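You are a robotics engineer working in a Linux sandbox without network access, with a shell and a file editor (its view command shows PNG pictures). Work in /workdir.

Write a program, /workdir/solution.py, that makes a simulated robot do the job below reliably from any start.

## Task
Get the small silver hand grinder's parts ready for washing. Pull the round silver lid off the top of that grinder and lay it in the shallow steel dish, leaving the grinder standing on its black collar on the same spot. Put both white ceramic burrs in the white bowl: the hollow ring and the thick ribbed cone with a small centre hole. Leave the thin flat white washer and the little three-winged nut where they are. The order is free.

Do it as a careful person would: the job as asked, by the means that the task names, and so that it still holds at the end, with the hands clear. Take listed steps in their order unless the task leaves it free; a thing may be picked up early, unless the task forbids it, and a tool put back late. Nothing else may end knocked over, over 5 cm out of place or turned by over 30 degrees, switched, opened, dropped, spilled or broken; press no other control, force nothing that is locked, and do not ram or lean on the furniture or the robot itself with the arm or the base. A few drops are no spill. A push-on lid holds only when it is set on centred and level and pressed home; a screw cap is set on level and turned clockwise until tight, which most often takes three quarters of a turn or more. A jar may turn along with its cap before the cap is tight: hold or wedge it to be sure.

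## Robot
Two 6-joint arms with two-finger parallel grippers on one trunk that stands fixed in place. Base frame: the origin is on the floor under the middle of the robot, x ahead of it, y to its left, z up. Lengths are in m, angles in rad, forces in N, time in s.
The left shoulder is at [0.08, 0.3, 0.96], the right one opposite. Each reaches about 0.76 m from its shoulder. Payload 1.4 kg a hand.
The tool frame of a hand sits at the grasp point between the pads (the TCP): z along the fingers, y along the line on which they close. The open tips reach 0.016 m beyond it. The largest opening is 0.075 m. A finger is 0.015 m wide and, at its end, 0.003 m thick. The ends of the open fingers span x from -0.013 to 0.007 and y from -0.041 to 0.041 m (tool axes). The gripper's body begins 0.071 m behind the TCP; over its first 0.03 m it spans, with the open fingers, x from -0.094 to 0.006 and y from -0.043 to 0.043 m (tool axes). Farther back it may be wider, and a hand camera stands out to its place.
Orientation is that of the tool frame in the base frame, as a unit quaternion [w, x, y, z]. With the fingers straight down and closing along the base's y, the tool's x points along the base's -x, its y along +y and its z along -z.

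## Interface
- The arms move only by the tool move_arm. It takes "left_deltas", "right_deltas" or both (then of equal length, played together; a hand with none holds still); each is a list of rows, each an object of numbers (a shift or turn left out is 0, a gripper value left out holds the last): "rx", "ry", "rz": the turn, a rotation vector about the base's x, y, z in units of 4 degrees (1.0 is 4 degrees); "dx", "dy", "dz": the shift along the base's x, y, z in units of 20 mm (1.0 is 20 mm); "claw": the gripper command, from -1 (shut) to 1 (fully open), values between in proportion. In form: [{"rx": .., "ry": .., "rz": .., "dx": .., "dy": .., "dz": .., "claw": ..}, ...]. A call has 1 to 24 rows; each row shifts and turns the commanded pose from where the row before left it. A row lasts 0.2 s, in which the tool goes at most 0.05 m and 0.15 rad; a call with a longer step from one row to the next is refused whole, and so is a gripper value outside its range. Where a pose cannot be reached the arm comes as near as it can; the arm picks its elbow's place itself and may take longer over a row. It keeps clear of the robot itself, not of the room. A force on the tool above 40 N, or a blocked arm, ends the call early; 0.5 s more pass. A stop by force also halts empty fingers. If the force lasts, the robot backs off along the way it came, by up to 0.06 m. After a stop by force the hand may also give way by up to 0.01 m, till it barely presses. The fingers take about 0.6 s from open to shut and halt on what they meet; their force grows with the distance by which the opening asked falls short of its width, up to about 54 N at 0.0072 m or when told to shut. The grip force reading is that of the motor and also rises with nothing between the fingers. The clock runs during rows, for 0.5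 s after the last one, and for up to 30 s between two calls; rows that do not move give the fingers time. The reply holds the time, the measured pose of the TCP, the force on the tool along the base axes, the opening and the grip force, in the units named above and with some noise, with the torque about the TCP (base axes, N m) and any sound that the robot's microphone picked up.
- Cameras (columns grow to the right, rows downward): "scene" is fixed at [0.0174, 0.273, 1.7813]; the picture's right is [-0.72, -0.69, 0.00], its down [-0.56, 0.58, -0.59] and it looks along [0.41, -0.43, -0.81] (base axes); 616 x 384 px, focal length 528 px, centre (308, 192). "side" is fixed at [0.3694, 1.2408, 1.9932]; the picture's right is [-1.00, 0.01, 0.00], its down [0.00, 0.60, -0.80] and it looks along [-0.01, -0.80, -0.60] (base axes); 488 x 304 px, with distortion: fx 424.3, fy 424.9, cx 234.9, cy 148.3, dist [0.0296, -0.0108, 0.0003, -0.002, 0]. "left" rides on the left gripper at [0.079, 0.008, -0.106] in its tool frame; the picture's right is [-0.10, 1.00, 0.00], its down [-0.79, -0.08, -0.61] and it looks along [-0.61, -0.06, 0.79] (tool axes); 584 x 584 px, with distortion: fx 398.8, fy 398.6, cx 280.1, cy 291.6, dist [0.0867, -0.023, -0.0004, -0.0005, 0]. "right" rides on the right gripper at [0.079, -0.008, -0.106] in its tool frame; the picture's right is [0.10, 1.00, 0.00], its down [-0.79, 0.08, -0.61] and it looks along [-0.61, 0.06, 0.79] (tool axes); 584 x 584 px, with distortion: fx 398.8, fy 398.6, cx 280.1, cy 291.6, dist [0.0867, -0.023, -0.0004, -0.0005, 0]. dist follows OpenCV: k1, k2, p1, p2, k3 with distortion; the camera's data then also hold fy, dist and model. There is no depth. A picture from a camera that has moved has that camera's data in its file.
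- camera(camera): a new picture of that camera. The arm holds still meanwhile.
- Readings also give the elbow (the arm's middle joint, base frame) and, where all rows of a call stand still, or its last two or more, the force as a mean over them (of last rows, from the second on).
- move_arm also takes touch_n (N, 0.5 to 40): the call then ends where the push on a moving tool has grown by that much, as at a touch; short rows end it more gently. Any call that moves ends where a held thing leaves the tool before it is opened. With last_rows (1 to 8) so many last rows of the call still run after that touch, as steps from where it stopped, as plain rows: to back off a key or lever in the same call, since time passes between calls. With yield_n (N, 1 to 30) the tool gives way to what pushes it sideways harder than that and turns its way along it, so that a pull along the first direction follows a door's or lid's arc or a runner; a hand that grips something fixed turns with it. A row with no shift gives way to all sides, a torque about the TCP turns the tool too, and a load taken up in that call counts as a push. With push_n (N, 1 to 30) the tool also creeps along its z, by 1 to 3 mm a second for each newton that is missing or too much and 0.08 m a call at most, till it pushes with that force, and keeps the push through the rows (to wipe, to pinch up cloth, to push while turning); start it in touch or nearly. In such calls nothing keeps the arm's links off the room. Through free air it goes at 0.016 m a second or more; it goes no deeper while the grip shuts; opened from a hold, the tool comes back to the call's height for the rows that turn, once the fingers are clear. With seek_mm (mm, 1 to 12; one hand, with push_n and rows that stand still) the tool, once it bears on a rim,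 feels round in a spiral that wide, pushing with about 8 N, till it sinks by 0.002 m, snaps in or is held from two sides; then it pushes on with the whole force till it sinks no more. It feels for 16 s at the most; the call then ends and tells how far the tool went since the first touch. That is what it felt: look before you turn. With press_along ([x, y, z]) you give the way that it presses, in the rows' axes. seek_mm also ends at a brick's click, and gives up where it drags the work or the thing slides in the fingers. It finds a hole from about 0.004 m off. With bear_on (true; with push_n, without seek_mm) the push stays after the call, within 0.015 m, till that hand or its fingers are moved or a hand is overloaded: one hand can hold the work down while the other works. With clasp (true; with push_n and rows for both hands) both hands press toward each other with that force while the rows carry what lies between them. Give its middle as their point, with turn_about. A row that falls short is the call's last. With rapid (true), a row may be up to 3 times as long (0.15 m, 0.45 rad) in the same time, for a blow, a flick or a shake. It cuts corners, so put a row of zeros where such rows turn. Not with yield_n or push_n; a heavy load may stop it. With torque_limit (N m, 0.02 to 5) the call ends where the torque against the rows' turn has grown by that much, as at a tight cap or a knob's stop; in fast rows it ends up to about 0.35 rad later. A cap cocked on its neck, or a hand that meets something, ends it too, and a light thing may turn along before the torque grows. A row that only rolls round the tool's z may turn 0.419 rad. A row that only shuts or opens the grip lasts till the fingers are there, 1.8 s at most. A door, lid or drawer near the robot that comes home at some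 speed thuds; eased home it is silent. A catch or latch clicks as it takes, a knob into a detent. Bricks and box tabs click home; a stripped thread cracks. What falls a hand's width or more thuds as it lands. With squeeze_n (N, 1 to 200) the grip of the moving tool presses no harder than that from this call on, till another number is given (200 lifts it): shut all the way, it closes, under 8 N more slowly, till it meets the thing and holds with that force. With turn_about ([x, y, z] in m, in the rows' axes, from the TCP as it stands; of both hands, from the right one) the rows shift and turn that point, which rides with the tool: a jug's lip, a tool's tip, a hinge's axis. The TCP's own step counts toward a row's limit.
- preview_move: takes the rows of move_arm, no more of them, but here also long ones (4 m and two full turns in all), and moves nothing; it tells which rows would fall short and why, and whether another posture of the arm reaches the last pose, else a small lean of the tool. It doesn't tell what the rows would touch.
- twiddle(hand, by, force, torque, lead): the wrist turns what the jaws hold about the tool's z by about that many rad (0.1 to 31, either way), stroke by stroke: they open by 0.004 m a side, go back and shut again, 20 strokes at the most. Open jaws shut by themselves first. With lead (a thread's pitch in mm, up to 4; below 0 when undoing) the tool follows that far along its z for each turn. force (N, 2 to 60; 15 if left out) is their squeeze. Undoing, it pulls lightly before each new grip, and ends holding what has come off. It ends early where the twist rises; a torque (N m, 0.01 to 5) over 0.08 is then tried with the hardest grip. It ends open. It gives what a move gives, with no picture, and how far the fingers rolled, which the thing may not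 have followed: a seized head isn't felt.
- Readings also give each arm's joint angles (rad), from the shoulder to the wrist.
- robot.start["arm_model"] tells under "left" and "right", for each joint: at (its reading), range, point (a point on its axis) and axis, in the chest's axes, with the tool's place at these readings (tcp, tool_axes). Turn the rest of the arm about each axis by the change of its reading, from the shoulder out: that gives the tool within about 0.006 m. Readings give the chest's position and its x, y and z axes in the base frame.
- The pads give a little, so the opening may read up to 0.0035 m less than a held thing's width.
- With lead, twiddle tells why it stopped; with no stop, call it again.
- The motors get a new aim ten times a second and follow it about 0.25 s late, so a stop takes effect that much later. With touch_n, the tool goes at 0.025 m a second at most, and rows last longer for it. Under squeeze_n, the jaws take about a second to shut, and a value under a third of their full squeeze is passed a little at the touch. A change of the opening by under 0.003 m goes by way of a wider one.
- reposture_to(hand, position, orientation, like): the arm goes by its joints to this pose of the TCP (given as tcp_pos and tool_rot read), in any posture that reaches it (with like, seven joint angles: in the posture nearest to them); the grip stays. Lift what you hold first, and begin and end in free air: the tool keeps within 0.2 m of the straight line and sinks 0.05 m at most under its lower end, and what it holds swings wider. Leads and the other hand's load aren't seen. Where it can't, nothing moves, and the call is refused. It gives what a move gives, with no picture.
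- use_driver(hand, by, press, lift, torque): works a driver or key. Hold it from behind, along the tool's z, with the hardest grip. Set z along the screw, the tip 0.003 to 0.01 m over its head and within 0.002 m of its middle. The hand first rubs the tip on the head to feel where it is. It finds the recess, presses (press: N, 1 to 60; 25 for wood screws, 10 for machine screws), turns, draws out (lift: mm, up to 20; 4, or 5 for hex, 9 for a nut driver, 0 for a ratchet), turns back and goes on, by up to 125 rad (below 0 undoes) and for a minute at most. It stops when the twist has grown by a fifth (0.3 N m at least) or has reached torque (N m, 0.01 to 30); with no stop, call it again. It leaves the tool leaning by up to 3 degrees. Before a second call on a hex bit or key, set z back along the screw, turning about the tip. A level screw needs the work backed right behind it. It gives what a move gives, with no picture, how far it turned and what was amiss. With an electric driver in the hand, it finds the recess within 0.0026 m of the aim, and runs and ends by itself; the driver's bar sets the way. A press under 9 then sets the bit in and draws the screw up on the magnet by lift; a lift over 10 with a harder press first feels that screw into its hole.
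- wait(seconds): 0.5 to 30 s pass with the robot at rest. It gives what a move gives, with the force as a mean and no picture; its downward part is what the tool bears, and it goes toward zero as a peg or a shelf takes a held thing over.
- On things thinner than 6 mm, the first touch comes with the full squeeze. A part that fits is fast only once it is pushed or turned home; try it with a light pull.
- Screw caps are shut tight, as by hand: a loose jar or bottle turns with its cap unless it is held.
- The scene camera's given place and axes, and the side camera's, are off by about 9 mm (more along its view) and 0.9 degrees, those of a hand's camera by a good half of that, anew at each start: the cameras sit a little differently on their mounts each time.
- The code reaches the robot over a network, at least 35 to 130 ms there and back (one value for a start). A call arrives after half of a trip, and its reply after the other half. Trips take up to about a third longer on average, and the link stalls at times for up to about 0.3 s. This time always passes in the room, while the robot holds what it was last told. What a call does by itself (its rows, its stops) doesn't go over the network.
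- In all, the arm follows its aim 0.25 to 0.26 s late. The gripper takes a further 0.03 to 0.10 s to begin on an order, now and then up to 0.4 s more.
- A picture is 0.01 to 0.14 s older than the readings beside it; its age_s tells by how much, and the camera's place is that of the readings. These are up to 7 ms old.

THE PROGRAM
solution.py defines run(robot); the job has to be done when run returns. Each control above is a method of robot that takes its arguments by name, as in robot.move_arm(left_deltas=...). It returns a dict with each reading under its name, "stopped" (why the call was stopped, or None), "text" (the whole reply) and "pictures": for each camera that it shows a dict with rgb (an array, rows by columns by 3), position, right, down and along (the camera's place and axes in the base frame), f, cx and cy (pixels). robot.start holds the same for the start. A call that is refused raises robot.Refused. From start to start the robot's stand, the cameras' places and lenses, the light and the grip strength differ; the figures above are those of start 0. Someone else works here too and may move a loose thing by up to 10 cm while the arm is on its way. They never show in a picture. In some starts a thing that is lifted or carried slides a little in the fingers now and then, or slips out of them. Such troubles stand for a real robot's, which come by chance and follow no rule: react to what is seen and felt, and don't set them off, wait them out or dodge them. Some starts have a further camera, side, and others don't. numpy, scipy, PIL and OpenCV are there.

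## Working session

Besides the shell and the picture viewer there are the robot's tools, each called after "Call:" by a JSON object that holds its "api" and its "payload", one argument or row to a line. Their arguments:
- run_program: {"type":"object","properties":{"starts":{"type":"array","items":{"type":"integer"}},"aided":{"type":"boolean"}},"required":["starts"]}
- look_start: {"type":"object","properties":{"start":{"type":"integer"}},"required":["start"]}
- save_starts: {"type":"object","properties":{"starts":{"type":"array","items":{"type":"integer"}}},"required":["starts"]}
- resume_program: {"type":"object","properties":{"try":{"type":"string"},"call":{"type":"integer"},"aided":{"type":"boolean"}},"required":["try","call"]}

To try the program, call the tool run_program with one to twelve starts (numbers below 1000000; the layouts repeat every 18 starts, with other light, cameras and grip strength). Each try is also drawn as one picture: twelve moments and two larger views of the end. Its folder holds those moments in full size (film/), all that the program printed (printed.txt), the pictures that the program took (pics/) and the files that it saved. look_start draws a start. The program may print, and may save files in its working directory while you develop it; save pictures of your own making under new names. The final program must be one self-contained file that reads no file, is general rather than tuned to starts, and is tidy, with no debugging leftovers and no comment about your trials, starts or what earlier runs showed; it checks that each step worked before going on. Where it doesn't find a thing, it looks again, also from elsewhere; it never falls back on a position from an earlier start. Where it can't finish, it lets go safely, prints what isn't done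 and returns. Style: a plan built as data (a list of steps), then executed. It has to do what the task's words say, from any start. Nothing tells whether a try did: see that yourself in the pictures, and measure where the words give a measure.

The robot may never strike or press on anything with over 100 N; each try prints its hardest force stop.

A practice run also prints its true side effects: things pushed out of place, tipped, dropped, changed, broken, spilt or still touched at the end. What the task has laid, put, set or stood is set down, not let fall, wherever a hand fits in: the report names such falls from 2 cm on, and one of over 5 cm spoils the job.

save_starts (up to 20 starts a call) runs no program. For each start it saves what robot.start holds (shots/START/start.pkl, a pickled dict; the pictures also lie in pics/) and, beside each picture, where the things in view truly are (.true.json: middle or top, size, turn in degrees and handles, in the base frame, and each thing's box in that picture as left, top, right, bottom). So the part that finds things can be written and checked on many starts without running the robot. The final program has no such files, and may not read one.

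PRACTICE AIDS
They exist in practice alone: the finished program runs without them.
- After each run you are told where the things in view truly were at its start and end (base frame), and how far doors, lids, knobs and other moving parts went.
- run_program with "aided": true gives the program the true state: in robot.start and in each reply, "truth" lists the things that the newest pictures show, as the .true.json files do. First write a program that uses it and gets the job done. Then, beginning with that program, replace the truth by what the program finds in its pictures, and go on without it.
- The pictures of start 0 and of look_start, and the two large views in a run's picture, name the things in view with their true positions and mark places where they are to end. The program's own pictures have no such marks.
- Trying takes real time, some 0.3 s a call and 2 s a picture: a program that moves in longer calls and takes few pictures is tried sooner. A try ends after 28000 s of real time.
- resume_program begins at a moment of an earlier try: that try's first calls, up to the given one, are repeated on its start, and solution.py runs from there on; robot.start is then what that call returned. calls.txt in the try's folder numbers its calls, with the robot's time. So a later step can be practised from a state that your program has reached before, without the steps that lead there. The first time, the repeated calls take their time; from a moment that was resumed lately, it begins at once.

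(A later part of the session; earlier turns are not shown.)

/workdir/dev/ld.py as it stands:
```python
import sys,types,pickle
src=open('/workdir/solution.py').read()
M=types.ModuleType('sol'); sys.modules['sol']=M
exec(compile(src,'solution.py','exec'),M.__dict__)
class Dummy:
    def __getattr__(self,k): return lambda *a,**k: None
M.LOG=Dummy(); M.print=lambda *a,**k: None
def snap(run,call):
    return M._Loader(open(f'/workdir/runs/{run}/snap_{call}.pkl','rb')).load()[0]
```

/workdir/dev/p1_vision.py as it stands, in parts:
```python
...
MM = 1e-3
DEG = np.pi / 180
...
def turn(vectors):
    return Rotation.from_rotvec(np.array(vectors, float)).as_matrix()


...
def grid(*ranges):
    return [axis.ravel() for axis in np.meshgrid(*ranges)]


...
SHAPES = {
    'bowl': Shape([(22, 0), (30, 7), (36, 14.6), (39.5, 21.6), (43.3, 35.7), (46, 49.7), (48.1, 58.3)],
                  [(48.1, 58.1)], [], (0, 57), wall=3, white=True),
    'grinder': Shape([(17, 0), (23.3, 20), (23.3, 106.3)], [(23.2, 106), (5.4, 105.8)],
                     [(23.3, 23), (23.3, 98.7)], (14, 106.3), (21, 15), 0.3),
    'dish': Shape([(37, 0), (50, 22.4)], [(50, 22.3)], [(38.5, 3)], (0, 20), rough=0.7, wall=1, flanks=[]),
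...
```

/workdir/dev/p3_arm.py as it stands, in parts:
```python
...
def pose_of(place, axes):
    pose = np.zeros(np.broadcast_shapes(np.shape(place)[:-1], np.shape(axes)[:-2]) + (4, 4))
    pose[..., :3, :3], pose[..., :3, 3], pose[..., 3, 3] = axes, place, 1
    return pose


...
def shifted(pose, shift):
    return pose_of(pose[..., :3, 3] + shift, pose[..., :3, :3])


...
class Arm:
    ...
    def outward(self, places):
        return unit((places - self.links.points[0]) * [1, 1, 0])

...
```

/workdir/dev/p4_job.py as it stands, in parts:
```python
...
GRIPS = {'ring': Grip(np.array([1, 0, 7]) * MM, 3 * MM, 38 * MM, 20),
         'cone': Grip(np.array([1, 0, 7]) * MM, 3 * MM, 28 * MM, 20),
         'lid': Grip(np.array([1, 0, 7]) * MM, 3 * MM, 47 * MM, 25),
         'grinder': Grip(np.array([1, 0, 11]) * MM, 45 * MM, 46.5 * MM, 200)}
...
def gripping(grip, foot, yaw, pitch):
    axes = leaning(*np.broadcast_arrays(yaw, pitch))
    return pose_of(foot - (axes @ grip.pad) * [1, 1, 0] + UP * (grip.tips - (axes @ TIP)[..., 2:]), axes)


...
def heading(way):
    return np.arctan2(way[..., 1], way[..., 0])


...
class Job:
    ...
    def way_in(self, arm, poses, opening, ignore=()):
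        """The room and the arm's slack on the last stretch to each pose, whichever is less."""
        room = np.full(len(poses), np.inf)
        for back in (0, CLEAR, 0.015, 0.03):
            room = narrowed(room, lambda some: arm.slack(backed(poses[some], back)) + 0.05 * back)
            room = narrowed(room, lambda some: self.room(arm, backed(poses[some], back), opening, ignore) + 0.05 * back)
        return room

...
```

```bash
cd /workdir/dev; cat > t64.py <<'E'
from ld import *
import numpy as np, time
from itertools import product
job=snap('042_start62',76); W=job.world; MM,DEG=M.MM,M.DEG
name='cone'; dx=float(sys.argv[1]); opts=sys.argv[2]
base={'grinder':(0.63,-0.07),'cone':(0.64,0.05),'ring':(0.60,0.13),'bowl':(0.53,0.03),'dish':(0.56,-0.19),'cup':(0.515,-0.296),'washer':(0.775,0.008)}
for k,v in base.items(): W.x[W.slots[k]]=(v[0]+dx,v[1],0.9)
for a in job.arms: a.error=np.zeros(6)
if 'g' in opts: W.known.discard('grinder')
def choose(arm):
    g=M.GRIPS[name]; foot=W[name]
    if 'h' in opts: g=g._replace(tips=7*MM,pad=np.array([4,0,11])*MM)
    swing,pitch=M.grid(np.arange(-120,121,4)*DEG,np.arange(0,62,2)*DEG)
    poses=M.gripping(g,foot,M.heading(arm.outward(foot))+swing,pitch)
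    if 'r' in opts:
        rolls=M.pose_of(0,M.turn(np.outer([0,-20,20],[0,0,DEG])))
        poses=(poses[:,None]@rolls).reshape(-1,4,4); poses=M.shifted(poses,np.tile([[0,0,0],[0,0,.003],[0,0,.003]],(len(swing),1)))
    room=job.way_in(arm,poses,g.width+(8*MM if 'n' in opts else M.GAP),[name])
    k=room.argmax(); return room[k],arm.name[0],round(M.heading(poses[k][:3,2])/DEG),round(np.arccos(-poses[k][2,2])/DEG)
p0=W[name].copy(); t=time.time()
for ix in range(5,-4,-1):
    row=''
    for iy in range(1,-5,-1):
        p=p0+[ix*.02,iy*.02,0]
        gap=min(np.linalg.norm(p-W[k])-M.SHAPES[k].radius-M.SHAPES[name].radius-(0.015 if k!='bowl' else 0) for k in base if k!=name and k not in job.inside)
        if np.hypot(ix,iy)>5.1 or gap<0.002: row+=' '*10; continue
        W.x[W.slots[name]]=p
        m=max(choose(a) for a in job.arms)
        row+='%3d%s%+03d/%2d'%(m[0]*1e3,*m[1:]) if m[0]>0 else '    --    '
    print('%.2f'%p[0],row,flush=True)
E
(python3 t64.py -0.05 x > o1.txt & python3 t64.py 0 x > o2.txt; wait); paste o1.txt o2.txt; (python3 t64.py -0.05 hn > o1.txt & python3 t64.py 0 hn > o2.txt; wait); echo; paste o1.txt o2.txt;  (python3 t64.py -0.05 hng > o1.txt & python3 t64.py 0 hng > o2.txt; wait); echo; paste o1.txt o2.txt
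```

```text
0.69   6l-36/52  6l-22/52                                        	0.74     --        --                                            
0.67  13l-33/48 10l-38/50 10l-24/50  6l-33/52  2l-35/54          	0.72     --        --        --        --        --              
0.65  19l-21/44 17l-35/46 13l-41/48 11l-30/48  8l-36/50  6l-37/52	0.70   2l-36/54  2l-25/54    --        --        --        --    
0.63  23l-34/42 21l-24/42 20l-33/44 17l-39/46 11l-45/48  2l-62/54	0.68  10l-32/50  8l-22/50  6l-28/52  2l-33/54    --        --    
0.61  27l-43/40 22l-52/42 17l-54/44 15l-40/42 10l-65/50          	0.66  17l-29/46 12l-39/48  8l-28/48  7l-34/50  3l-39/52          
0.59  25l-59/40 20l-69/44 13l-75/48 10l-77/50  6l-78/52          	0.64  17l-50/46 10l-55/48  5l-61/52  1l-31/46  1l-40/48          
0.57  17l-80/44 10l-86/50  4l-84/52  2l-30/34  0l-43/42          	0.62  13l-66/48  6l-72/52    --        --        --              
0.55   6l-89/52    --        --        --      0l-32/34          	0.60   4l-79/52    --        --        --        --              
0.53                                                     0l-51/32	0.58                                                       --    

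0.69   9l-32/52  6l-22/52                                        	0.74     --        --                                            
0.67  16l-25/48 13l-34/50 10l-24/50  9l-29/52  5l-35/54          	0.72     --        --        --        --        --              
0.65  19l-37/46 19l-27/46 16l-33/48 13l-42/50  9l-44/52  6l-37/52	0.70   5l-32/54  5l-21/54  1l-31/56    --        --        --    
0.63  26l-26/42 23l-40/44 21l-29/44 19l-35/46 14l-45/48  5l-62/54	0.68  13l-28/50  9l-38/52  9l-24/52  5l-33/54  1l-35/56    --    
0.61  28l-39/40 24l-48/42 19l-58/46 17l-40/42 13l-61/50          	0.66  18l-25/46 13l-43/50 10l-28/48  8l-34/50  5l-47/54          
0.59  27l-59/40 21l-65/42 16l-75/48 12l-77/50  8l-78/52          	0.64  18l-50/46 12l-55/50  6l-61/52  3l-35/46  1l-44/50          
0.57  21l-76/44 14l-82/46  8l-84/50  4l-34/32  2l-47/38          	0.62  16l-62/46  9l-72/52  2l-74/54    --        --              
0.55   9l-89/52  1l-91/56    --      1l-15/30  1l-40/32          	0.60   7l-79/52    --        --        --        --              
0.53                                                     3r+46/50	0.58                                                     4r+47/54

0.69   9l-32/52  6l-22/52                                        	0.74     --        --                                            
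0.67  16l-25/48 13l-34/50 10l-24/50  9l-29/52 10r+25/52          	0.72     --        --        --        --        --              
0.65  19l-37/46 19l-27/46 16l-33/48 13l-42/50 13r+10/50 17r+17/48	0.70   5l-32/54  5l-21/54  1l-31/56    --        --      2r+15/56
0.63  26l-26/42 23l-40/44 21l-29/44 19l-35/46 20r+27/46 21r+25/44	0.68  13l-28/50  9l-38/52  9l-24/52  5l-33/54  6r+17/54  9r+24/52
0.61  28l-39/40 24l-48/42 19l-58/46 19r+45/46 23r+36/44          	0.66  18l-25/46 13l-43/50 10l-28/48  8l-34/50 11r+26/50          
0.59  27l-59/40 21l-65/42 16l-75/48 15r+58/44 20r+49/40          	0.64  18l-50/46 12l-55/50  6l-61/52  5r+48/54 12r+43/48          
0.57  21l-76/44 14l-82/46  8l-84/50  9r+71/44 17r+66/40          	0.62  16l-62/46  9l-72/52  2l-74/54  1r+57/50  9r+55/46          
0.55   9l-89/52  1l-91/56    --      1r+92/54  6r+87/46          	0.60   7l-79/52    --        --        --      4r+68/46          
0.53                                                    11r+86/48	0.58                                                    10r+79/52
```

```bash
cd /workdir/dev; sed -i 's/g._replace(tips=7\*MM,pad=np.array(\[4,0,11\])\*MM)/g._replace(tips=7*MM)/' t64.py; (python3 t64.py -0.05 h > o1.txt & python3 t64.py 0 h > o2.txt; wait); paste o1.txt o2.txt | sed 's/[lr][-+][0-9]*\/[ 0-9][0-9]/ /g; s/          /    /g; s/    --    / -- /g'; grep -h "slid " ../runs/028*/trace.txt ../runs/03[09]*/trace.txt ../runs/04*/trace.txt | awk '$5<-2{print $3,$5}' | sort | tr '\n' ';'
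```

```text
0.69   9   5                 	0.74  --  --                 
0.67  16  13   9   8   5     	0.72  --  --  --  --  --     
0.65  19  19  16  13   9   5 	0.70   5   2   1  --  --  -- 
0.63  26  23  20  19  13   2 	0.68  13   9   7   5   1  -- 
0.61  28  23  19  16  11     	0.66  17  13   9   7   5     
0.59  26  20  15  11   7     	0.64  17  11   5   3   1     
0.57  19  10   5   3   2     	0.62  14   7  --  --  --     
0.55   7   1  --   1   1     	0.60   4  --  --  --  --     
0.53                       3 	0.58                       1 
cone -2.8;cone -3.0;cone -3.8;lid -2.1;lid -2.7;lid -3.4;lid -5.1;ring -2.6;ring -2.9;ring -5.9;
```

```bash
cd /workdir/dev; wc -l p*.py; grep -n "def " p4_job.py
```

```text
  403 p1_vision.py
  187 p2_world.py
  184 p3_arm.py
  785 p4_job.py
 1559 total
4:def cloud(*parts):
21:def palm_cloud(lens):
46:def gripping(grip, foot, yaw, pitch):
51:def loosened(opening):
56:def heading(way):
60:def misfit(pose, goal, play):
65:def narrowed(room, measure):
73:def cheapest(poses, costs, judge, enough):
86:def toll(room):
93:    def __init__(self, robot):
110:    def hear(self, reply):
119:    def lose(self, name, place):
124:    def holder(self, name):
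127:    def free_arms(self, spot):
132:    def masked(self, arm, picture):
142:    def take_in(self, pictures, wanted):
164:    def look(self, arm, *wanted):
167:    def watch_load(self, arm, view):
178:    def seek(self, name):
202:    def contains(self, arm, vessel, name):
212:    def lid_shows(self):
222:    def sight_lid(self, guess, span):
241:    def watch_grinder(self, picture):
257:    def in_hand(self, fit, guess):
262:    def gauge_grinder(self):
274:    def held_pose(self, arm):
277:    def holding(self, poses):
281:    def load_cloud(self, arm):
285:    def hand_cloud(self, arm, opening):
288:    def room(self, arm, poses, opening, ignore=()):
309:    def way_in(self, arm, poses, opening, ignore=()):
317:    def choose_grip(self, arm, name):
324:    def choose_release(self, arm, floor):
336:    def inland(self, spots):
341:    def choose_hold(self):
381:    def within_reach(arm, pose):
385:    def lookout(self, arm, goal):
393:    def rest(self, arm):
397:    def travel(self, arm, goal):
417:    def close_in(self, arm, pose, back):
427:    def settle(arm, goal, play, push=0.03):
444:    def approach(self, arm, name, choose, opening, play):
479:    def reach_lid(self, grip, opening):
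499:    def withdraw(self, arm, distance=HOVER):
504:    def grasp(self, arm, name, grip, pose):
515:    def release(self, arm, opening):
521:    def stow(self, arm):
530:    def carry(self, way):
539:    def pick(self, name, vessel):
541:        def merit(arm):
554:    def set_down(self, arm):
568:    def lay(self, arm, vessel):
577:    def survey(self):
596:    def put_away(self, name, vessel):
618:    def hold_grinder(self):
642:    def pull_lid(self):
645:        def parted():
675:    def uncover(self):
682:    def progress(self):
686:    def return_grinder(self):
691:    def stand_grinder(self):
721:    def recover(self):
727:    def give_up(self):
733:    def finish(self):
743:def fmt(d): return np.round(d * np.repeat([1e3, 1 / DEG], 3), 1)  #DEV
761:def run(robot):
762:    def attempt(action):
```

```bash
cd /workdir/dev; cat p4_job.py
```

```text
from p3_arm import *  #DEV


def cloud(*parts):
    """Points all over convex parts, each given by its corners in mm."""
    points = np.vstack([np.linspace(a, b, int(np.linalg.norm(np.subtract(a, b)) / 2) + 2)
                        for part in parts for a, b in combinations(part, 2)])
    corners = np.vstack(parts)
    return np.vstack([corners, points[np.unique(np.rint(points / 6), axis=0, return_index=True)[1]]]) * MM


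# Cuts through a finger: x of its back edge, z there and at its straight edge, and its thickness.
CUTS = ((-7, 12, 16, 3), (-29, -14, -14, 8), (-45, -32, -32, 16), (-88, -54, -54, 23))
FINGER_CLOUD = cloud(*[[(x, y, z) for back, z_back, z_edge, thick in pair for x, z in ((back, z_back), (7, z_edge)) for y in (0, thick)]
                       for pair in zip(CUTS, CUTS[1:])])
TIP = np.array([7, 0, 16]) * MM
FROM_WRIST = np.array([44, 0, 240]) * MM    # the way from the wrist's hinge to the tool
WRIST_PLAY = 0.7 * DEG, 2.5 * DEG           # how far it nods unread between two looks: mostly, and at times


def palm_cloud(lens):
    housing = np.array(list(product((-11, 11), (-11, 11), (-24, 0)))) @ turn([0, -37.5 * DEG, 0]).T
    return cloud(list(product((-94, 6), (-43, 43), (-66, -88))), list(product((-72, -16), (-26, 26), (-88, -200))),
                 [(0, 0, -118), lens / MM + [0, 0, -12]], housing + lens / MM)


# How a thing is taken: the point of the pads on its axis, the height of the tips over its foot, its width and the squeeze.
Grip = namedtuple('Grip', 'pad tips width squeeze')
GRIPS = {'ring': Grip(np.array([1, 0, 7]) * MM, 3 * MM, 38 * MM, 20),
         'cone': Grip(np.array([1, 0, 7]) * MM, 3 * MM, 28 * MM, 20),
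         'lid': Grip(np.array([1, 0, 7]) * MM, 3 * MM, 47 * MM, 25),
         'grinder': Grip(np.array([1, 0, 11]) * MM, 45 * MM, 46.5 * MM, 200)}
LID_FOOT = 93 * MM          # on the grinder
PULL_GRIP = Grip(np.array([7, 0, 12]) * MM, LID_FOOT + 6.5 * MM, 47 * MM, 200)    # lower, the tips pinch the body too
HOLD_PITCH = 65 * DEG       # steeper, the holding fingers stand in the way of the pulling ones
SKIM = 10 * MM              # how high the grinder is carried
GAP = 14 * MM               # how much wider than a thing the fingers are opened for it
BERTH = 0.04                # the room kept on long moves, over which the readings' error changes
HOVER, CLEAR, NEAR = 0.07, 0.045, 0.025   # counted back along the fingers: the first look, the straight stretch, the last look


# The grinder before it is touched: its pose and its sighting, the backdrop, and the holding hand's camera, error and lead.
Home = namedtuple('Home', 'pose sighting backdrop camera error lead')


def gripping(grip, foot, yaw, pitch):
    axes = leaning(*np.broadcast_arrays(yaw, pitch))
    return pose_of(foot - (axes @ grip.pad) * [1, 1, 0] + UP * (grip.tips - (axes @ TIP)[..., 2:]), axes)


def loosened(opening):
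    """The opening at which a load is let go. It is too wide to catch a ring that lies under the load."""
    return max(opening, GRIPS['ring'].width) + 8 * MM


def heading(way):
    return np.arctan2(way[..., 1], way[..., 0])


def misfit(pose, goal, play):
    """By how many times its play a pose misses a goal. play: what may be missed along the hand, across it and upward."""
    return np.abs(difference(pose, goal)[:3] @ turn(UP * heading(goal[:3, 2])) / play).max()


def narrowed(room, measure):
    """Rooms cut down to a further measure, which is taken only where there is some room left."""
    room, good = room.copy(), np.flatnonzero(room > 0)
    for some in np.array_split(good, len(good) // 300 + 1) if len(good) else ():
        room[some] = np.minimum(room[some], measure(some))
    return room


def cheapest(poses, costs, judge, enough):
    """The pose with the most room less cost, and that merit. judge() gives the room at some poses."""
    best, merit = None, -np.inf
    for some in np.array_split(np.argsort(costs), len(costs) // 120 + 1):
        if enough - costs[some[0]] <= merit:
            break
        room = np.minimum(judge(poses[some]), enough)
        merits = np.where(room > 2 * MM, room - costs[some], -np.inf)
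        if merits.max() > merit:
            best, merit = poses[some[merits.argmax()]], merits.max()
    return best, merit


def toll(room):
    return np.where(room > 3 * MM, (0.015 / np.clip(room, 3 * MM, 0.03)) ** 2, np.inf)


class Job:
    """What the robot knows and does. The left hand holds the grinder, the right one pulls its lid."""

    def __init__(self, robot):
        self.left, self.right = self.arms = [Arm(robot, name, self.hear) for name in ('left', 'right')]
        self.world = World([arm.eye for arm in self.arms])
        self.palms = {arm: palm_cloud(arm.eye.told[0]) for arm in self.arms}
        self.looked = {arm: arm.read for arm in self.arms}
        self.wood = []          # spots seen to be on the table
        self.loads = {}         # for a hand, the name of what it holds and the pose of that in the tool frame
        self.inside = {}        # for a thing, the vessel that it lies in
        self.lost = set()       # things that got away and have not been seen since
        self.unsure = set()     # things that are not where the pictures could confirm them
        self.lid_on = True
        self.higher = 0.0       # how much higher the lid is taken since it has held fast
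        self.home = None        # how all was before the grinder was touched
        self.away = False       # whether it has been carried off from there
        self.way = None         # its poses from there to where the lid is pulled
        self.pull = None        # the yaw and the pitch of the hand that pulls

    def hear(self, reply):
        for arm in self.arms:
            arm.note(reply)
        for arm, (name, _) in list(self.loads.items()):
            if arm.opening < 0.008:
                self.lose(name, self.held_pose(arm)[:3, 3])
                del self.loads[arm]
                raise Trouble(f'the {name} has slipped from the {arm.name} hand')

    def lose(self, name, place):
        self.world.put(name, np.r_[place[:2], TABLE], (0.03, 0.03, MM))
        self.world.known.discard(name)
        self.lost.add(name)

    def holder(self, name):
        return next((arm for arm, load in self.loads.items() if load[0] == name), None)

    def free_arms(self, spot):
        return sorted(set(self.arms) - set(self.loads), key=lambda arm: np.linalg.norm(spot - arm.links.points[0]))

    # Seeing

    def masked(self, arm, picture):
        view = View(picture)
        for part in both_fingers(FINGER, arm.opening) + [GRIPPER]:
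            view.hide(arm.eye.from_tool(part))
        if arm in self.loads:
            if self.loads[arm][0] != 'grinder':
                self.watch_load(arm, view)
            view.hide(arm.eye.from_tool(self.load_cloud(arm)))
        return view

    def take_in(self, pictures, wanted):
        """Updates the world from a picture of each of some hands."""
        world, views, plays, seen = self.world, {}, {}, {}
        for arm, picture in pictures.items():
            views[arm.eye] = self.masked(arm, picture)
            read = pose_of(*arm.eye.reading(views[arm.eye]))
            way, swing = np.linalg.norm(difference(self.looked[arm], read).reshape(2, 3), axis=1)
            self.looked[arm], across = read, read[:3, 1]
            world.loosen(arm.name, np.diag(np.repeat([MM + 0.02 * way + 0.005 * swing, 0.3 * DEG + 0.04 * way + 0.035 * swing], 3)))
            plays[arm.name] = np.r_[cross(across, read[:3, :3] @ FROM_WRIST), across][None]
        away = [name for name, _ in self.loads.values() if name not in wanted] + list(self.inside)
        for play in WRIST_PLAY:
            for name, way in plays.items():
                world.loosen(name, way * play)
            seen.update(world.study(views, wanted, away + list(seen)))
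            if world.known.intersection(wanted) <= set(seen):
                break
        for arm in self.arms:
            arm.error = world[arm.name]
        LOG.looked(self, list(pictures)[-1], None, seen)  #DEV
        return seen

    def look(self, arm, *wanted):
        return self.take_in({arm: arm.photo()}, wanted)

    def watch_load(self, arm, view):
        """Measures how far a small thing has slid down in the fingers."""
        name, pose = self.loads[arm]
        shape, (axis, foot) = self.world.shapes[name], (np.linalg.inv(pose_of(*arm.eye.mount)) @ pose)[:3, 2:].T
        fits = [Sighting(view, shape, foot - slide * MM * axis, axis) for slide in (0, 4, 8)]
        fit = max(fits, key=lambda fit: fit.score() - 15 * np.linalg.norm(fit.foot - foot))
        if fit.score() > 0.5:
            rise = np.linalg.lstsq(np.c_[fit.x[:3], -axis], foot + axis * shape.height / 2, rcond=None)[0][1]
            self.loads[arm] = name, shifted(pose, pose[:3, 2] * rise)
            print('   slid', name, round(fit.score(), 2), round(rise * 1e3, 1))  #DEV

    def seek(self, name):
        """Looks for a thing from one place after another, first where it was and then all over the table."""
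        spots = [self.world[name]] * 3 if name in self.world.known | self.lost else []
        spots += [np.r_[TABLE_MIDDLE + [x, y], TABLE] for x, y in ((0, 0.1), (0, -0.1), (-0.1, 0.25), (-0.1, -0.25))]
        for count, spot in enumerate(spots):
            if count == len(spots) - 4:
                self.world.forget(name)
            arm = (self.free_arms(spot) or [self.right])[-(count == 1)]
            yaw = heading(arm.outward(spot)) + (-1) ** (count // 2) * 20 * DEG
            try:
                self.travel(arm, self.within_reach(arm, pose_of(spot + turn(UP * yaw) @ [-0.07, 0, 0.15], leaning(yaw, 20 * DEG))))
            except NoWay:
                continue
            if arm not in self.loads:
                arm.claw(WIDEST)
            found = name in self.look(arm, name)
            self.travel(arm, self.rest(arm))
            if found:
                self.lost.discard(name)
                return True
        if name in self.lost:
            self.lose(name, spots[0])
        return False

    def contains(self, arm, vessel, name):
        """Looks down into a vessel, and tells whether a thing is to be seen in it."""
        spot = self.world[vessel]
        poses = pose_of(spot + UP * 0.11, leaning(np.full(5, heading(arm.outward(spot))), np.arange(20, 41, 5) * DEG))
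        self.travel(arm, self.within_reach(arm, poses[np.minimum(arm.slack(poses), 0.008).argmax()]))
        picture = arm.photo()
        fit = self.take_in({arm: picture}, [vessel]).get(vessel)
        print('   contains', name)  #DEV
        return fit and shows_mark(self.masked(arm, picture), fit.foot + 0.019 * fit.axis, fit.axis, MARKS[name])

    def lid_shows(self):
        """Whether the hand that holds the grinder sees the lid on top of it."""
        picture = self.left.photo()
        self.watch_grinder(picture)
        axis, foot = (np.linalg.inv(pose_of(*self.left.eye.mount)) @ self.loads[self.left][1])[:3, 2:].T
        view = View(picture)
        clear = [view.snap(*LID_EDGE.outline(foot + proud * axis, axis)[:2], 8)[2].mean() for proud in (0, 4 * MM)]
        print('   lid edge', np.round(clear, 2))  #DEV
        return max(clear) > 0.55

    def sight_lid(self, guess, span):
        """The pose of the lid on the held grinder. The right hand's error is set so that the lid has the place guessed."""
        arm = self.right
        view = self.masked(arm, arm.photo())
        place, axes = arm.eye.pose(view, arm.error)
        fits = []
        for axis in turn(np.outer([0, -7, 7], [0, 0, DEG])) @ (guess[:3, 2] @ axes):
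            fits.append(comb(view, NECK, (guess[:3, 3] - place) @ axes - LID_FOOT * axis, axis, span))
            if fits[-1].score() > 0.7:
                break
        fit = max(fits, key=Sighting.score)
        print('   neck', [round(fit.score(), 2) for fit in fits])  #DEV
        if fit.score() < 0.5:
            raise Trouble('the lid is not to be seen on the grinder')
        pose = shifted(arm.pose, guess[:3, 3] - place - axes @ (fit.foot + LID_FOOT * fit.axis))
        arm.wait(0.5)
        arm.error = difference(arm.read, pose)
        return pose_of(guess[:3, 3], turn(cross(UP, axes @ fit.axis)))

    def watch_grinder(self, picture):
        """Measures how the grinder sits in the holding hand."""
        view, pose, mount = View(picture), self.loads[self.left][1], pose_of(*self.left.eye.mount)
        fits = []
        for swing, slide in product((0, -7, 7, -14, 14), (0, -5, 5, -10, 10, -16)):
            guess = np.linalg.inv(mount) @ pose_of(0, turn([0, swing * DEG, 0])) @ pose @ pose_of(UP * slide * MM, np.eye(3))
            fits.append(Sighting(view, HELD_GRINDER, guess[:3, 3], guess[:3, 2]))
            if fits[-1].score() > 0.7:
                break
        fit = max(fits, key=Sighting.score)
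        if fit.score() > 0.45:
            self.loads[self.left] = 'grinder', self.in_hand(fit.match(self.home.sighting), pose)
        now = self.held_pose(self.left)  #DEV
        print('   held %.2f' % fit.score(), len(fits), 'in hand', fmt(difference(self.first_hold, self.loads[self.left][1])), 'foot', np.round((now[:3, 3] - self.home.pose[:3, 3]) * 1e3, 1), 'tilt', np.round(now[:2, 2] / DEG, 2), LOG.true('grinder'))  #DEV
        return fit.score() > 0.45

    def in_hand(self, fit, guess):
        """A pose in the left tool's frame, shifted and tilted onto a sighting."""
        place, axes = self.left.eye.mount
        return pose_of(place + axes @ fit.foot, turn(cross(guess[:3, 2], axes @ fit.axis)) @ guess[:3, :3])

    def gauge_grinder(self):
        """The held grinder's shift and tilt from how it stood, measured against the picture that was taken then."""
        arm, home, picture, mount = self.left, self.home, self.left.photo(), pose_of(*self.left.eye.mount)
        guess = difference(np.eye(4), np.linalg.inv(home.camera) @ moved(arm.read, home.error) @ mount)
        camera = home.camera @ moved(np.eye(4), home.backdrop.locate(View(picture), guess))
        arm.error = difference(arm.read, camera @ np.linalg.inv(mount))
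        print('   backdrop', fmt(arm.error - home.error), 'lead', fmt(arm.lead - home.lead))  #DEV
        self.watch_grinder(picture)
        return difference(home.pose, self.held_pose(arm))

    # Planning

    def held_pose(self, arm):
        return arm.pose @ self.loads[arm][1]

    def holding(self, poses):
        """The left hand's poses that bring the grinder into the given ones."""
        return poses @ np.linalg.inv(self.loads[self.left][1])

    def load_cloud(self, arm):
        name, pose = self.loads[arm]
        return placed(self.world.shapes[name].solid(np.array([MM, 0, 0]), UP) - [MM, 0, 0], pose)

    def hand_cloud(self, arm, opening):
        return np.vstack(both_fingers(FINGER_CLOUD, opening) + [self.palms[arm]])

    def room(self, arm, poses, opening, ignore=()):
        """For each pose, the least distance from the hand and its load to the table, the things and the other hand."""
< truncated lines 290-483 >
...nder'])[0] * 1e3, 1))  #DEV
        if self.room(arm, (seat @ grip)[None], opening, ['grinder'])[0] <= 0:
            raise NoWay('the right hand cannot get at the lid')
        self.travel(arm, self.lookout(arm, seat @ grip))
        arm.claw(opening)
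        for back, span in ((NEAR, 0.024), (0, 0.012), (0, 0.006), (0, 0.006), (0, 0.006)):
            seat = self.sight_lid(seat, span)
            there = backed(seat @ grip, back)
            print('   lid miss', np.round(difference(there, arm.pose)[:3] @ turn(UP * heading(there[:3, 2])) * 1e3, 1), 'tilt', np.round(seat[:2, 2] / DEG, 1), 'error', fmt(arm.error))  #DEV
            if misfit(arm.pose, there, play) < 1.5:
                return seat
            if misfit(arm.pose, there, play) > 4:
                self.close_in(arm, there, back)
            self.settle(arm, there, np.maximum(play, 0.15 * back))
        raise Trouble('the right hand does not come to rest at the lid')

    def withdraw(self, arm, distance=HOVER):
        """Backs out along the fingers."""
        straight = backed(arm.pose, distance - HOVER + CLEAR)
        arm.move(straight, self.within_reach(arm, backed(straight, HOVER - CLEAR)), stride=0.01)

    def grasp(self, arm, name, grip, pose):
        """Shuts the fingers on a thing that has the given pose in the tool frame."""
        opening = arm.opening
        arm.claw(0, squeeze_n=grip.squeeze)
        print('  grasp', name, arm.opening)  #DEV
        if not (0.01 if name in self.world.fallen else grip.width - 0.005) < arm.opening < grip.width + 0.002:
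            arm.claw(opening)
            self.withdraw(arm)
            raise Trouble(f'the {name} is not between the fingers')
        self.loads[arm] = name, shifted(pose, [0, -pose[1, 3], 0])

    def release(self, arm, opening):
        name = self.loads[arm][0]
        self.world.put(name, self.held_pose(arm)[:3, 3], (0.004, 0.004, 0.002))
        del self.loads[arm]
        arm.claw(opening)

    def stow(self, arm):
        """Takes an empty hand out of the way, unless it is so already."""
        if arm not in self.loads and np.linalg.norm(difference(arm.pose, self.rest(arm))[:3]) > 0.04:
            if self.room(arm, arm.pose[None], arm.opening)[0] < 0.02 or arm.pose[2, 3] < TABLE + 0.05:
                self.withdraw(arm)
            self.travel(arm, self.rest(arm))
            arm.claw(WIDEST)
            self.look(arm)

    def carry(self, way):
        """Takes the grinder along a way, upright and just clear of the table."""
        arm = self.left
        for part in np.split(way, np.arange(1, len(way), 5)):
            poses = self.holding(shifted(part, UP * SKIM))
            arm.move(*poses, stride=0.008)
            self.settle(arm, poses[-1], np.array([5, 5, 3]) * MM)
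            self.watch_grinder(arm.photo())

    def pick(self, name, vessel):
        """Takes up a thing with the hand that gets at it best and also reaches its vessel."""
        def merit(arm):
            spot = self.world[vessel] + UP * 0.02
            reach = arm.slack(pose_of(spot, leaning(np.full(5, heading(arm.outward(spot))), np.arange(10, 51, 10) * DEG))).max()
            return self.choose_grip(arm, name)[1] - (reach < 0)

        arm, grip = max(self.free_arms(self.world[name]), key=merit), GRIPS[name]
        self.stow(self.arms[arm is self.left])
        self.approach(arm, name, lambda: self.choose_grip(arm, name)[0], grip.width + GAP, np.array([2, 2.5, 1.5]) * MM)
        self.grasp(arm, name, grip, np.linalg.inv(arm.pose) @ pose_of(self.world[name], np.eye(3)))
        arm.move(shifted(arm.pose, UP * 0.012), stride=0.008)
        self.withdraw(arm, HOVER - 0.01)
        return arm

    def set_down(self, arm):
        """Puts a load that cannot go where it belongs on the nearest free spot of the table."""
        spots = self.held_pose(arm)[:3, 3] * [1, 1, 0] + np.stack(grid(*[np.arange(-0.2, 0.21, 0.04)] * 2, TABLE), 1)
        free = np.min([self.world.shapes[name].distance(spots - self.world[name]) for name in self.world.known - {self.loads[arm][0]}], 0)
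        for spot in sorted(spots[(free > 0.05) & (self.inland(spots) > 0.04)], key=lambda spot: np.linalg.norm(spot - arm.pose[:3, 3])):
            goal = self.choose_release(arm, spot)[0]
            if goal is not None:
                self.travel(arm, self.lookout(arm, goal))
                self.look(arm)
                self.close_in(arm, backed(goal, NEAR), NEAR)
                self.close_in(arm, goal, 0)
                self.release(arm, loosened(arm.opening))
                return self.withdraw(arm)

    def lay(self, arm, vessel):
        name, floor = self.loads[arm][0], UP * self.world.shapes[vessel].wall
        self.approach(arm, vessel, lambda: self.choose_release(arm, self.world[vessel] + floor)[0], None, np.array([3, 3, 4]) * MM)
        self.release(arm, loosened(arm.opening))
        self.inside[name] = vessel
        self.withdraw(arm)

    # Steps

    def survey(self):
        """Each hand finds its camera's mount from its own fingers, and looks over the table's near edge and then across it."""
        near, needed = {}, {'bowl', 'grinder', 'dish', 'ring', 'cone', 'cup'}
        for arm in self.arms:
            steep, views, openings = leaning(0, 12 * DEG), [], []
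            arm.move(pose_of(np.r_[arm.pose[:2, 3], 1.05], steep), pose_of(np.r_[self.rest(arm)[:2, 3], 1.06], steep))
            for opening in (0.038, WIDEST):
                arm.claw(opening)
                near[arm] = arm.photo()
                views.append(View(near[arm]))
                openings.append(arm.opening)
            arm.eye.calibrate(views, openings)
            arm.move(self.rest(arm))
        for pictures in ({arm: arm.photo() for arm in self.arms}, near):
            self.take_in(pictures, (needed | {'washer'}) - self.world.known)
            self.wood += [self.world.wood(arm.eye, self.masked(arm, picture)) for arm, picture in pictures.items()]
        for name in sorted(needed - self.world.known):
            self.seek(name)

    def put_away(self, name, vessel):
        if name in self.lost:
            over = np.linalg.norm(self.world[name] - self.world[vessel]) < 0.09
            arm = self.free_arms(self.world[vessel])[0]
            landed = over and self.contains(arm, vessel, name)
            self.stow(arm)
            self.world.fallen.add(name)
            if landed or not self.seek(name) and over:
                self.world.known.add(name)
                self.inside[name] = vessel
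                self.lost.discard(name)
                self.unsure |= set() if landed else {name}
                return
        for each in (name, vessel):
            if each not in self.world.known and not self.seek(each):
                raise Trouble(f'the {each} is not to be seen')
        arm = self.holder(name) or self.pick(name, vessel)
        self.lay(arm, vessel)
        if not self.contains(arm, vessel, name):
            self.lose(name, self.world[self.inside.pop(name)])
            raise Trouble(f'the {name} is not to be seen in the {vessel}')

    def hold_grinder(self):
        arm, grip = self.left, GRIPS['grinder']
        self.stow(self.right)
        if 'grinder' not in self.world.known and not self.seek('grinder'):
            raise Trouble('the grinder is not to be seen')
        self.approach(arm, 'grinder', self.choose_hold, WIDEST, np.array([1.5, 1.5, 2.5]) * MM)
        picture = arm.photo()
        fit = self.take_in({arm: picture}, ['grinder']).get('grinder')
        if not fit or np.linalg.norm(self.world['grinder'] - self.way[0][:3, 3]) > 0.012:
            raise Trouble('the grinder is not between the fingers')
        fit, view = Sighting(View(picture), HELD_GRINDER, fit.foot, fit.axis), self.masked(arm, picture)
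        for part in both_fingers(FINGER, grip.width) + both_fingers(FINGER, 0.06):
            view.hide(arm.eye.from_tool(part))
        view.hide(SHAPES['grinder'].solid(fit.foot, fit.axis), 10)
        self.way = shifted(self.way, self.world['grinder'] - self.way[0][:3, 3])
        pose = self.in_hand(fit, np.linalg.inv(arm.pose) @ self.way[0])
        hand = self.way[0] @ np.linalg.inv(pose)
        error = difference(arm.read, hand)
        self.first_hold = pose  #DEV
        self.grasp(arm, 'grinder', grip, pose)
        self.home = Home(self.way[0], fit, Backdrop(view, fit.foot, fit.axis), hand @ pose_of(*arm.eye.mount), error, arm.lead)
        print('  home error', fmt(error - arm.error), 'lead', fmt(arm.lead))  #DEV
        self.away = True

    def pull_lid(self):
        holder, arm, opening = self.left, self.right, PULL_GRIP.width + GAP

        def parted():
            return (np.linalg.inv(self.held_pose(holder)) @ self.held_pose(arm))[2, 3]

        self.carry(self.way[self.progress():])
        if 'lid' in self.lost and not self.lid_shows():
            return self.uncover()
        self.lost.discard('lid')
        seat = self.reach_lid(gripping(PULL_GRIP, UP * (self.higher - LID_FOOT), *self.pull), opening)
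        self.grasp(arm, 'lid', PULL_GRIP, np.linalg.inv(arm.pose) @ seat)
        seated, lead, level = parted(), arm.lead, {each: each.pose for each in self.arms}
        for _ in range(20):
            for each, rise in ((holder, 0), (arm, 0.006)):
                each.nudge(np.r_[UP * rise, 0.8 * difference(each.pose, level[each])[3:]])
            print('  pull', round((parted() - seated) * 1e3, 1), fmt(difference(level[holder], holder.pose)), fmt(difference(level[arm], arm.pose)), arm.force, holder.force, arm.opening, 'pop' in arm.reply['text'])  #DEV
            if parted() - seated > 0.016:
                break
        else:
            arm.nudge(lead - arm.lead)
        arm.wait(1)
        if parted() - seated < 0.013:
            self.higher = min(self.higher + MM, 2 * MM)
            arm.move(level[arm], stride=0.004)
            del self.loads[arm]
            arm.claw(opening)
            raise Trouble('the lid does not come off')
        arm.move(shifted(level[arm], UP * max(arm.pose[2, 3] - level[arm][2, 3], holder.pose[2, 3] - level[holder][2, 3] + 0.025)), stride=0.008)
        self.withdraw(arm, HOVER - 0.01)
        holder.move(level[holder], stride=0.004)
        self.uncover()

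    def uncover(self):
        self.lid_on, self.world.shapes['grinder'] = False, OPEN_GRINDER
        if self.holder('lid'):
            self.world.known.add('lid')
        elif 'lid' not in self.lost:
            self.lose('lid', self.held_pose(self.left)[:3, 3])

    def progress(self):
        """How far the grinder is along its way."""
        return np.linalg.norm(difference(self.way, self.held_pose(self.left)) * np.repeat([1, 0.1], 3), axis=1).argmin()

    def return_grinder(self):
        self.stow(self.right)
        self.carry(self.way[self.progress()::-1])
        self.away = False

    def stand_grinder(self):
        """The grinder balances on the tip of its shaft: it is let go only when it is plumb, the table bears it,
        and the arm's joints are as relaxed as before they took its weight, so that the hand does not spring away."""
        arm, home = self.left, self.home
        self.gauge_grinder()
        for tries in range(12):
            goal = self.holding(home.pose)
            arm.move(goal, stride=0.003)
            for _ in range(8):
                miss = difference(self.held_pose(arm), home.pose)
                if np.linalg.norm(miss[3:5]) < 0.4 * DEG and miss[2] > -1.5 * MM:
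                    break
                arm.nudge(0.7 * difference(arm.pose, goal))
            print('  level', _, fmt(-miss))  #DEV
            arm.nudge(home.lead - arm.lead)
            arm.wait(0.7)
            miss = self.gauge_grinder()
            if np.linalg.norm(miss[3:5]) < (0.6 + 0.08 * tries) * DEG and miss[2] < (0.8 + 0.15 * tries) * MM:
                break
        p0 = arm.pose  #DEV
        self.release(arm, WIDEST)
        arm.wait(1.5)
        print('  RELEASED', tries, fmt(miss), 'jump', fmt(difference(p0, arm.pose)))  #DEV
        self.unsure.add('grinder')
        self.withdraw(arm)
        seen = self.look(arm, 'grinder')
        self.stow(arm)
        if ('grinder' in seen or self.seek('grinder')) and np.linalg.norm(self.world['grinder'] - home.pose[:3, 3]) < 0.02:
            self.unsure.remove('grinder')

    def recover(self):
        """Lets what was stopped come to rest, and takes the empty hands out of the way."""
        self.left.wait(1.5)
        for arm in self.arms:
            self.stow(arm)

    def give_up(self):
        for arm, (name, _) in list(self.loads.items()):
            if name != 'grinder':
                self.set_down(arm)
                self.stow(arm)

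    def finish(self):
        if self.holder('grinder'):
            arm = self.left
            self.unsure.add('grinder')
            arm.move(shifted(arm.pose, UP * (self.home.pose[2, 3] - self.held_pose(arm)[2, 3])), stride=0.003)
            self.release(arm, WIDEST)
        for arm in self.arms:
            self.stow(arm)


def fmt(d): return np.round(d * np.repeat([1e3, 1 / DEG], 3), 1)  #DEV


Step = namedtuple('Step', 'words due action')
PLAN = [
    Step('find the things', lambda job: not job.wood, Job.survey),
    Step('put the ring burr in the bowl', lambda job: 'ring' not in job.inside, lambda job: job.put_away('ring', 'bowl')),
    Step('put the cone burr in the bowl', lambda job: 'cone' not in job.inside, lambda job: job.put_away('cone', 'bowl')),
    Step('hold the grinder', lambda job: job.lid_on and not job.holder('grinder'), Job.hold_grinder),
    Step('pull the lid off', lambda job: job.lid_on and job.holder('grinder'), Job.pull_lid),
    Step('lay the lid in the dish', lambda job: job.holder('lid') or not (job.lid_on or job.loads or 'lid' in job.inside),
         lambda job: job.put_away('lid', 'dish')),
    Step('bring the grinder back', lambda job: job.holder('grinder') and job.away, Job.return_grinder),
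    Step('stand the grinder on its spot', lambda job: job.holder('grinder') and not job.away, Job.stand_grinder),
]
ROUNDS, ATTEMPTS = 3, 2


def run(robot):
    def attempt(action):
        try:
            action(job)
            return True
        except (Trouble, robot.Refused, np.linalg.LinAlgError, QhullError) as trouble:
            print(f'Trouble: {trouble}.')
            return False

    job = Job(robot)
    for step in PLAN * ROUNDS:
        if LOG.skips(step.words): continue  #DEV
        for _ in range(ATTEMPTS):
            if step.due(job): LOG.step(job, step.words)  #DEV
            if not step.due(job) or attempt(step.action):
                break
            any(attempt(Job.recover) for _ in range(3))
        else:
            attempt(Job.give_up)
    attempt(Job.finish)
    for step in PLAN:
        if step.due(job):
            print(f'Not done: {step.words}.')
    for name in sorted(job.unsure):
        print(f'Not confirmed: that the {name} is where it belongs.')
```

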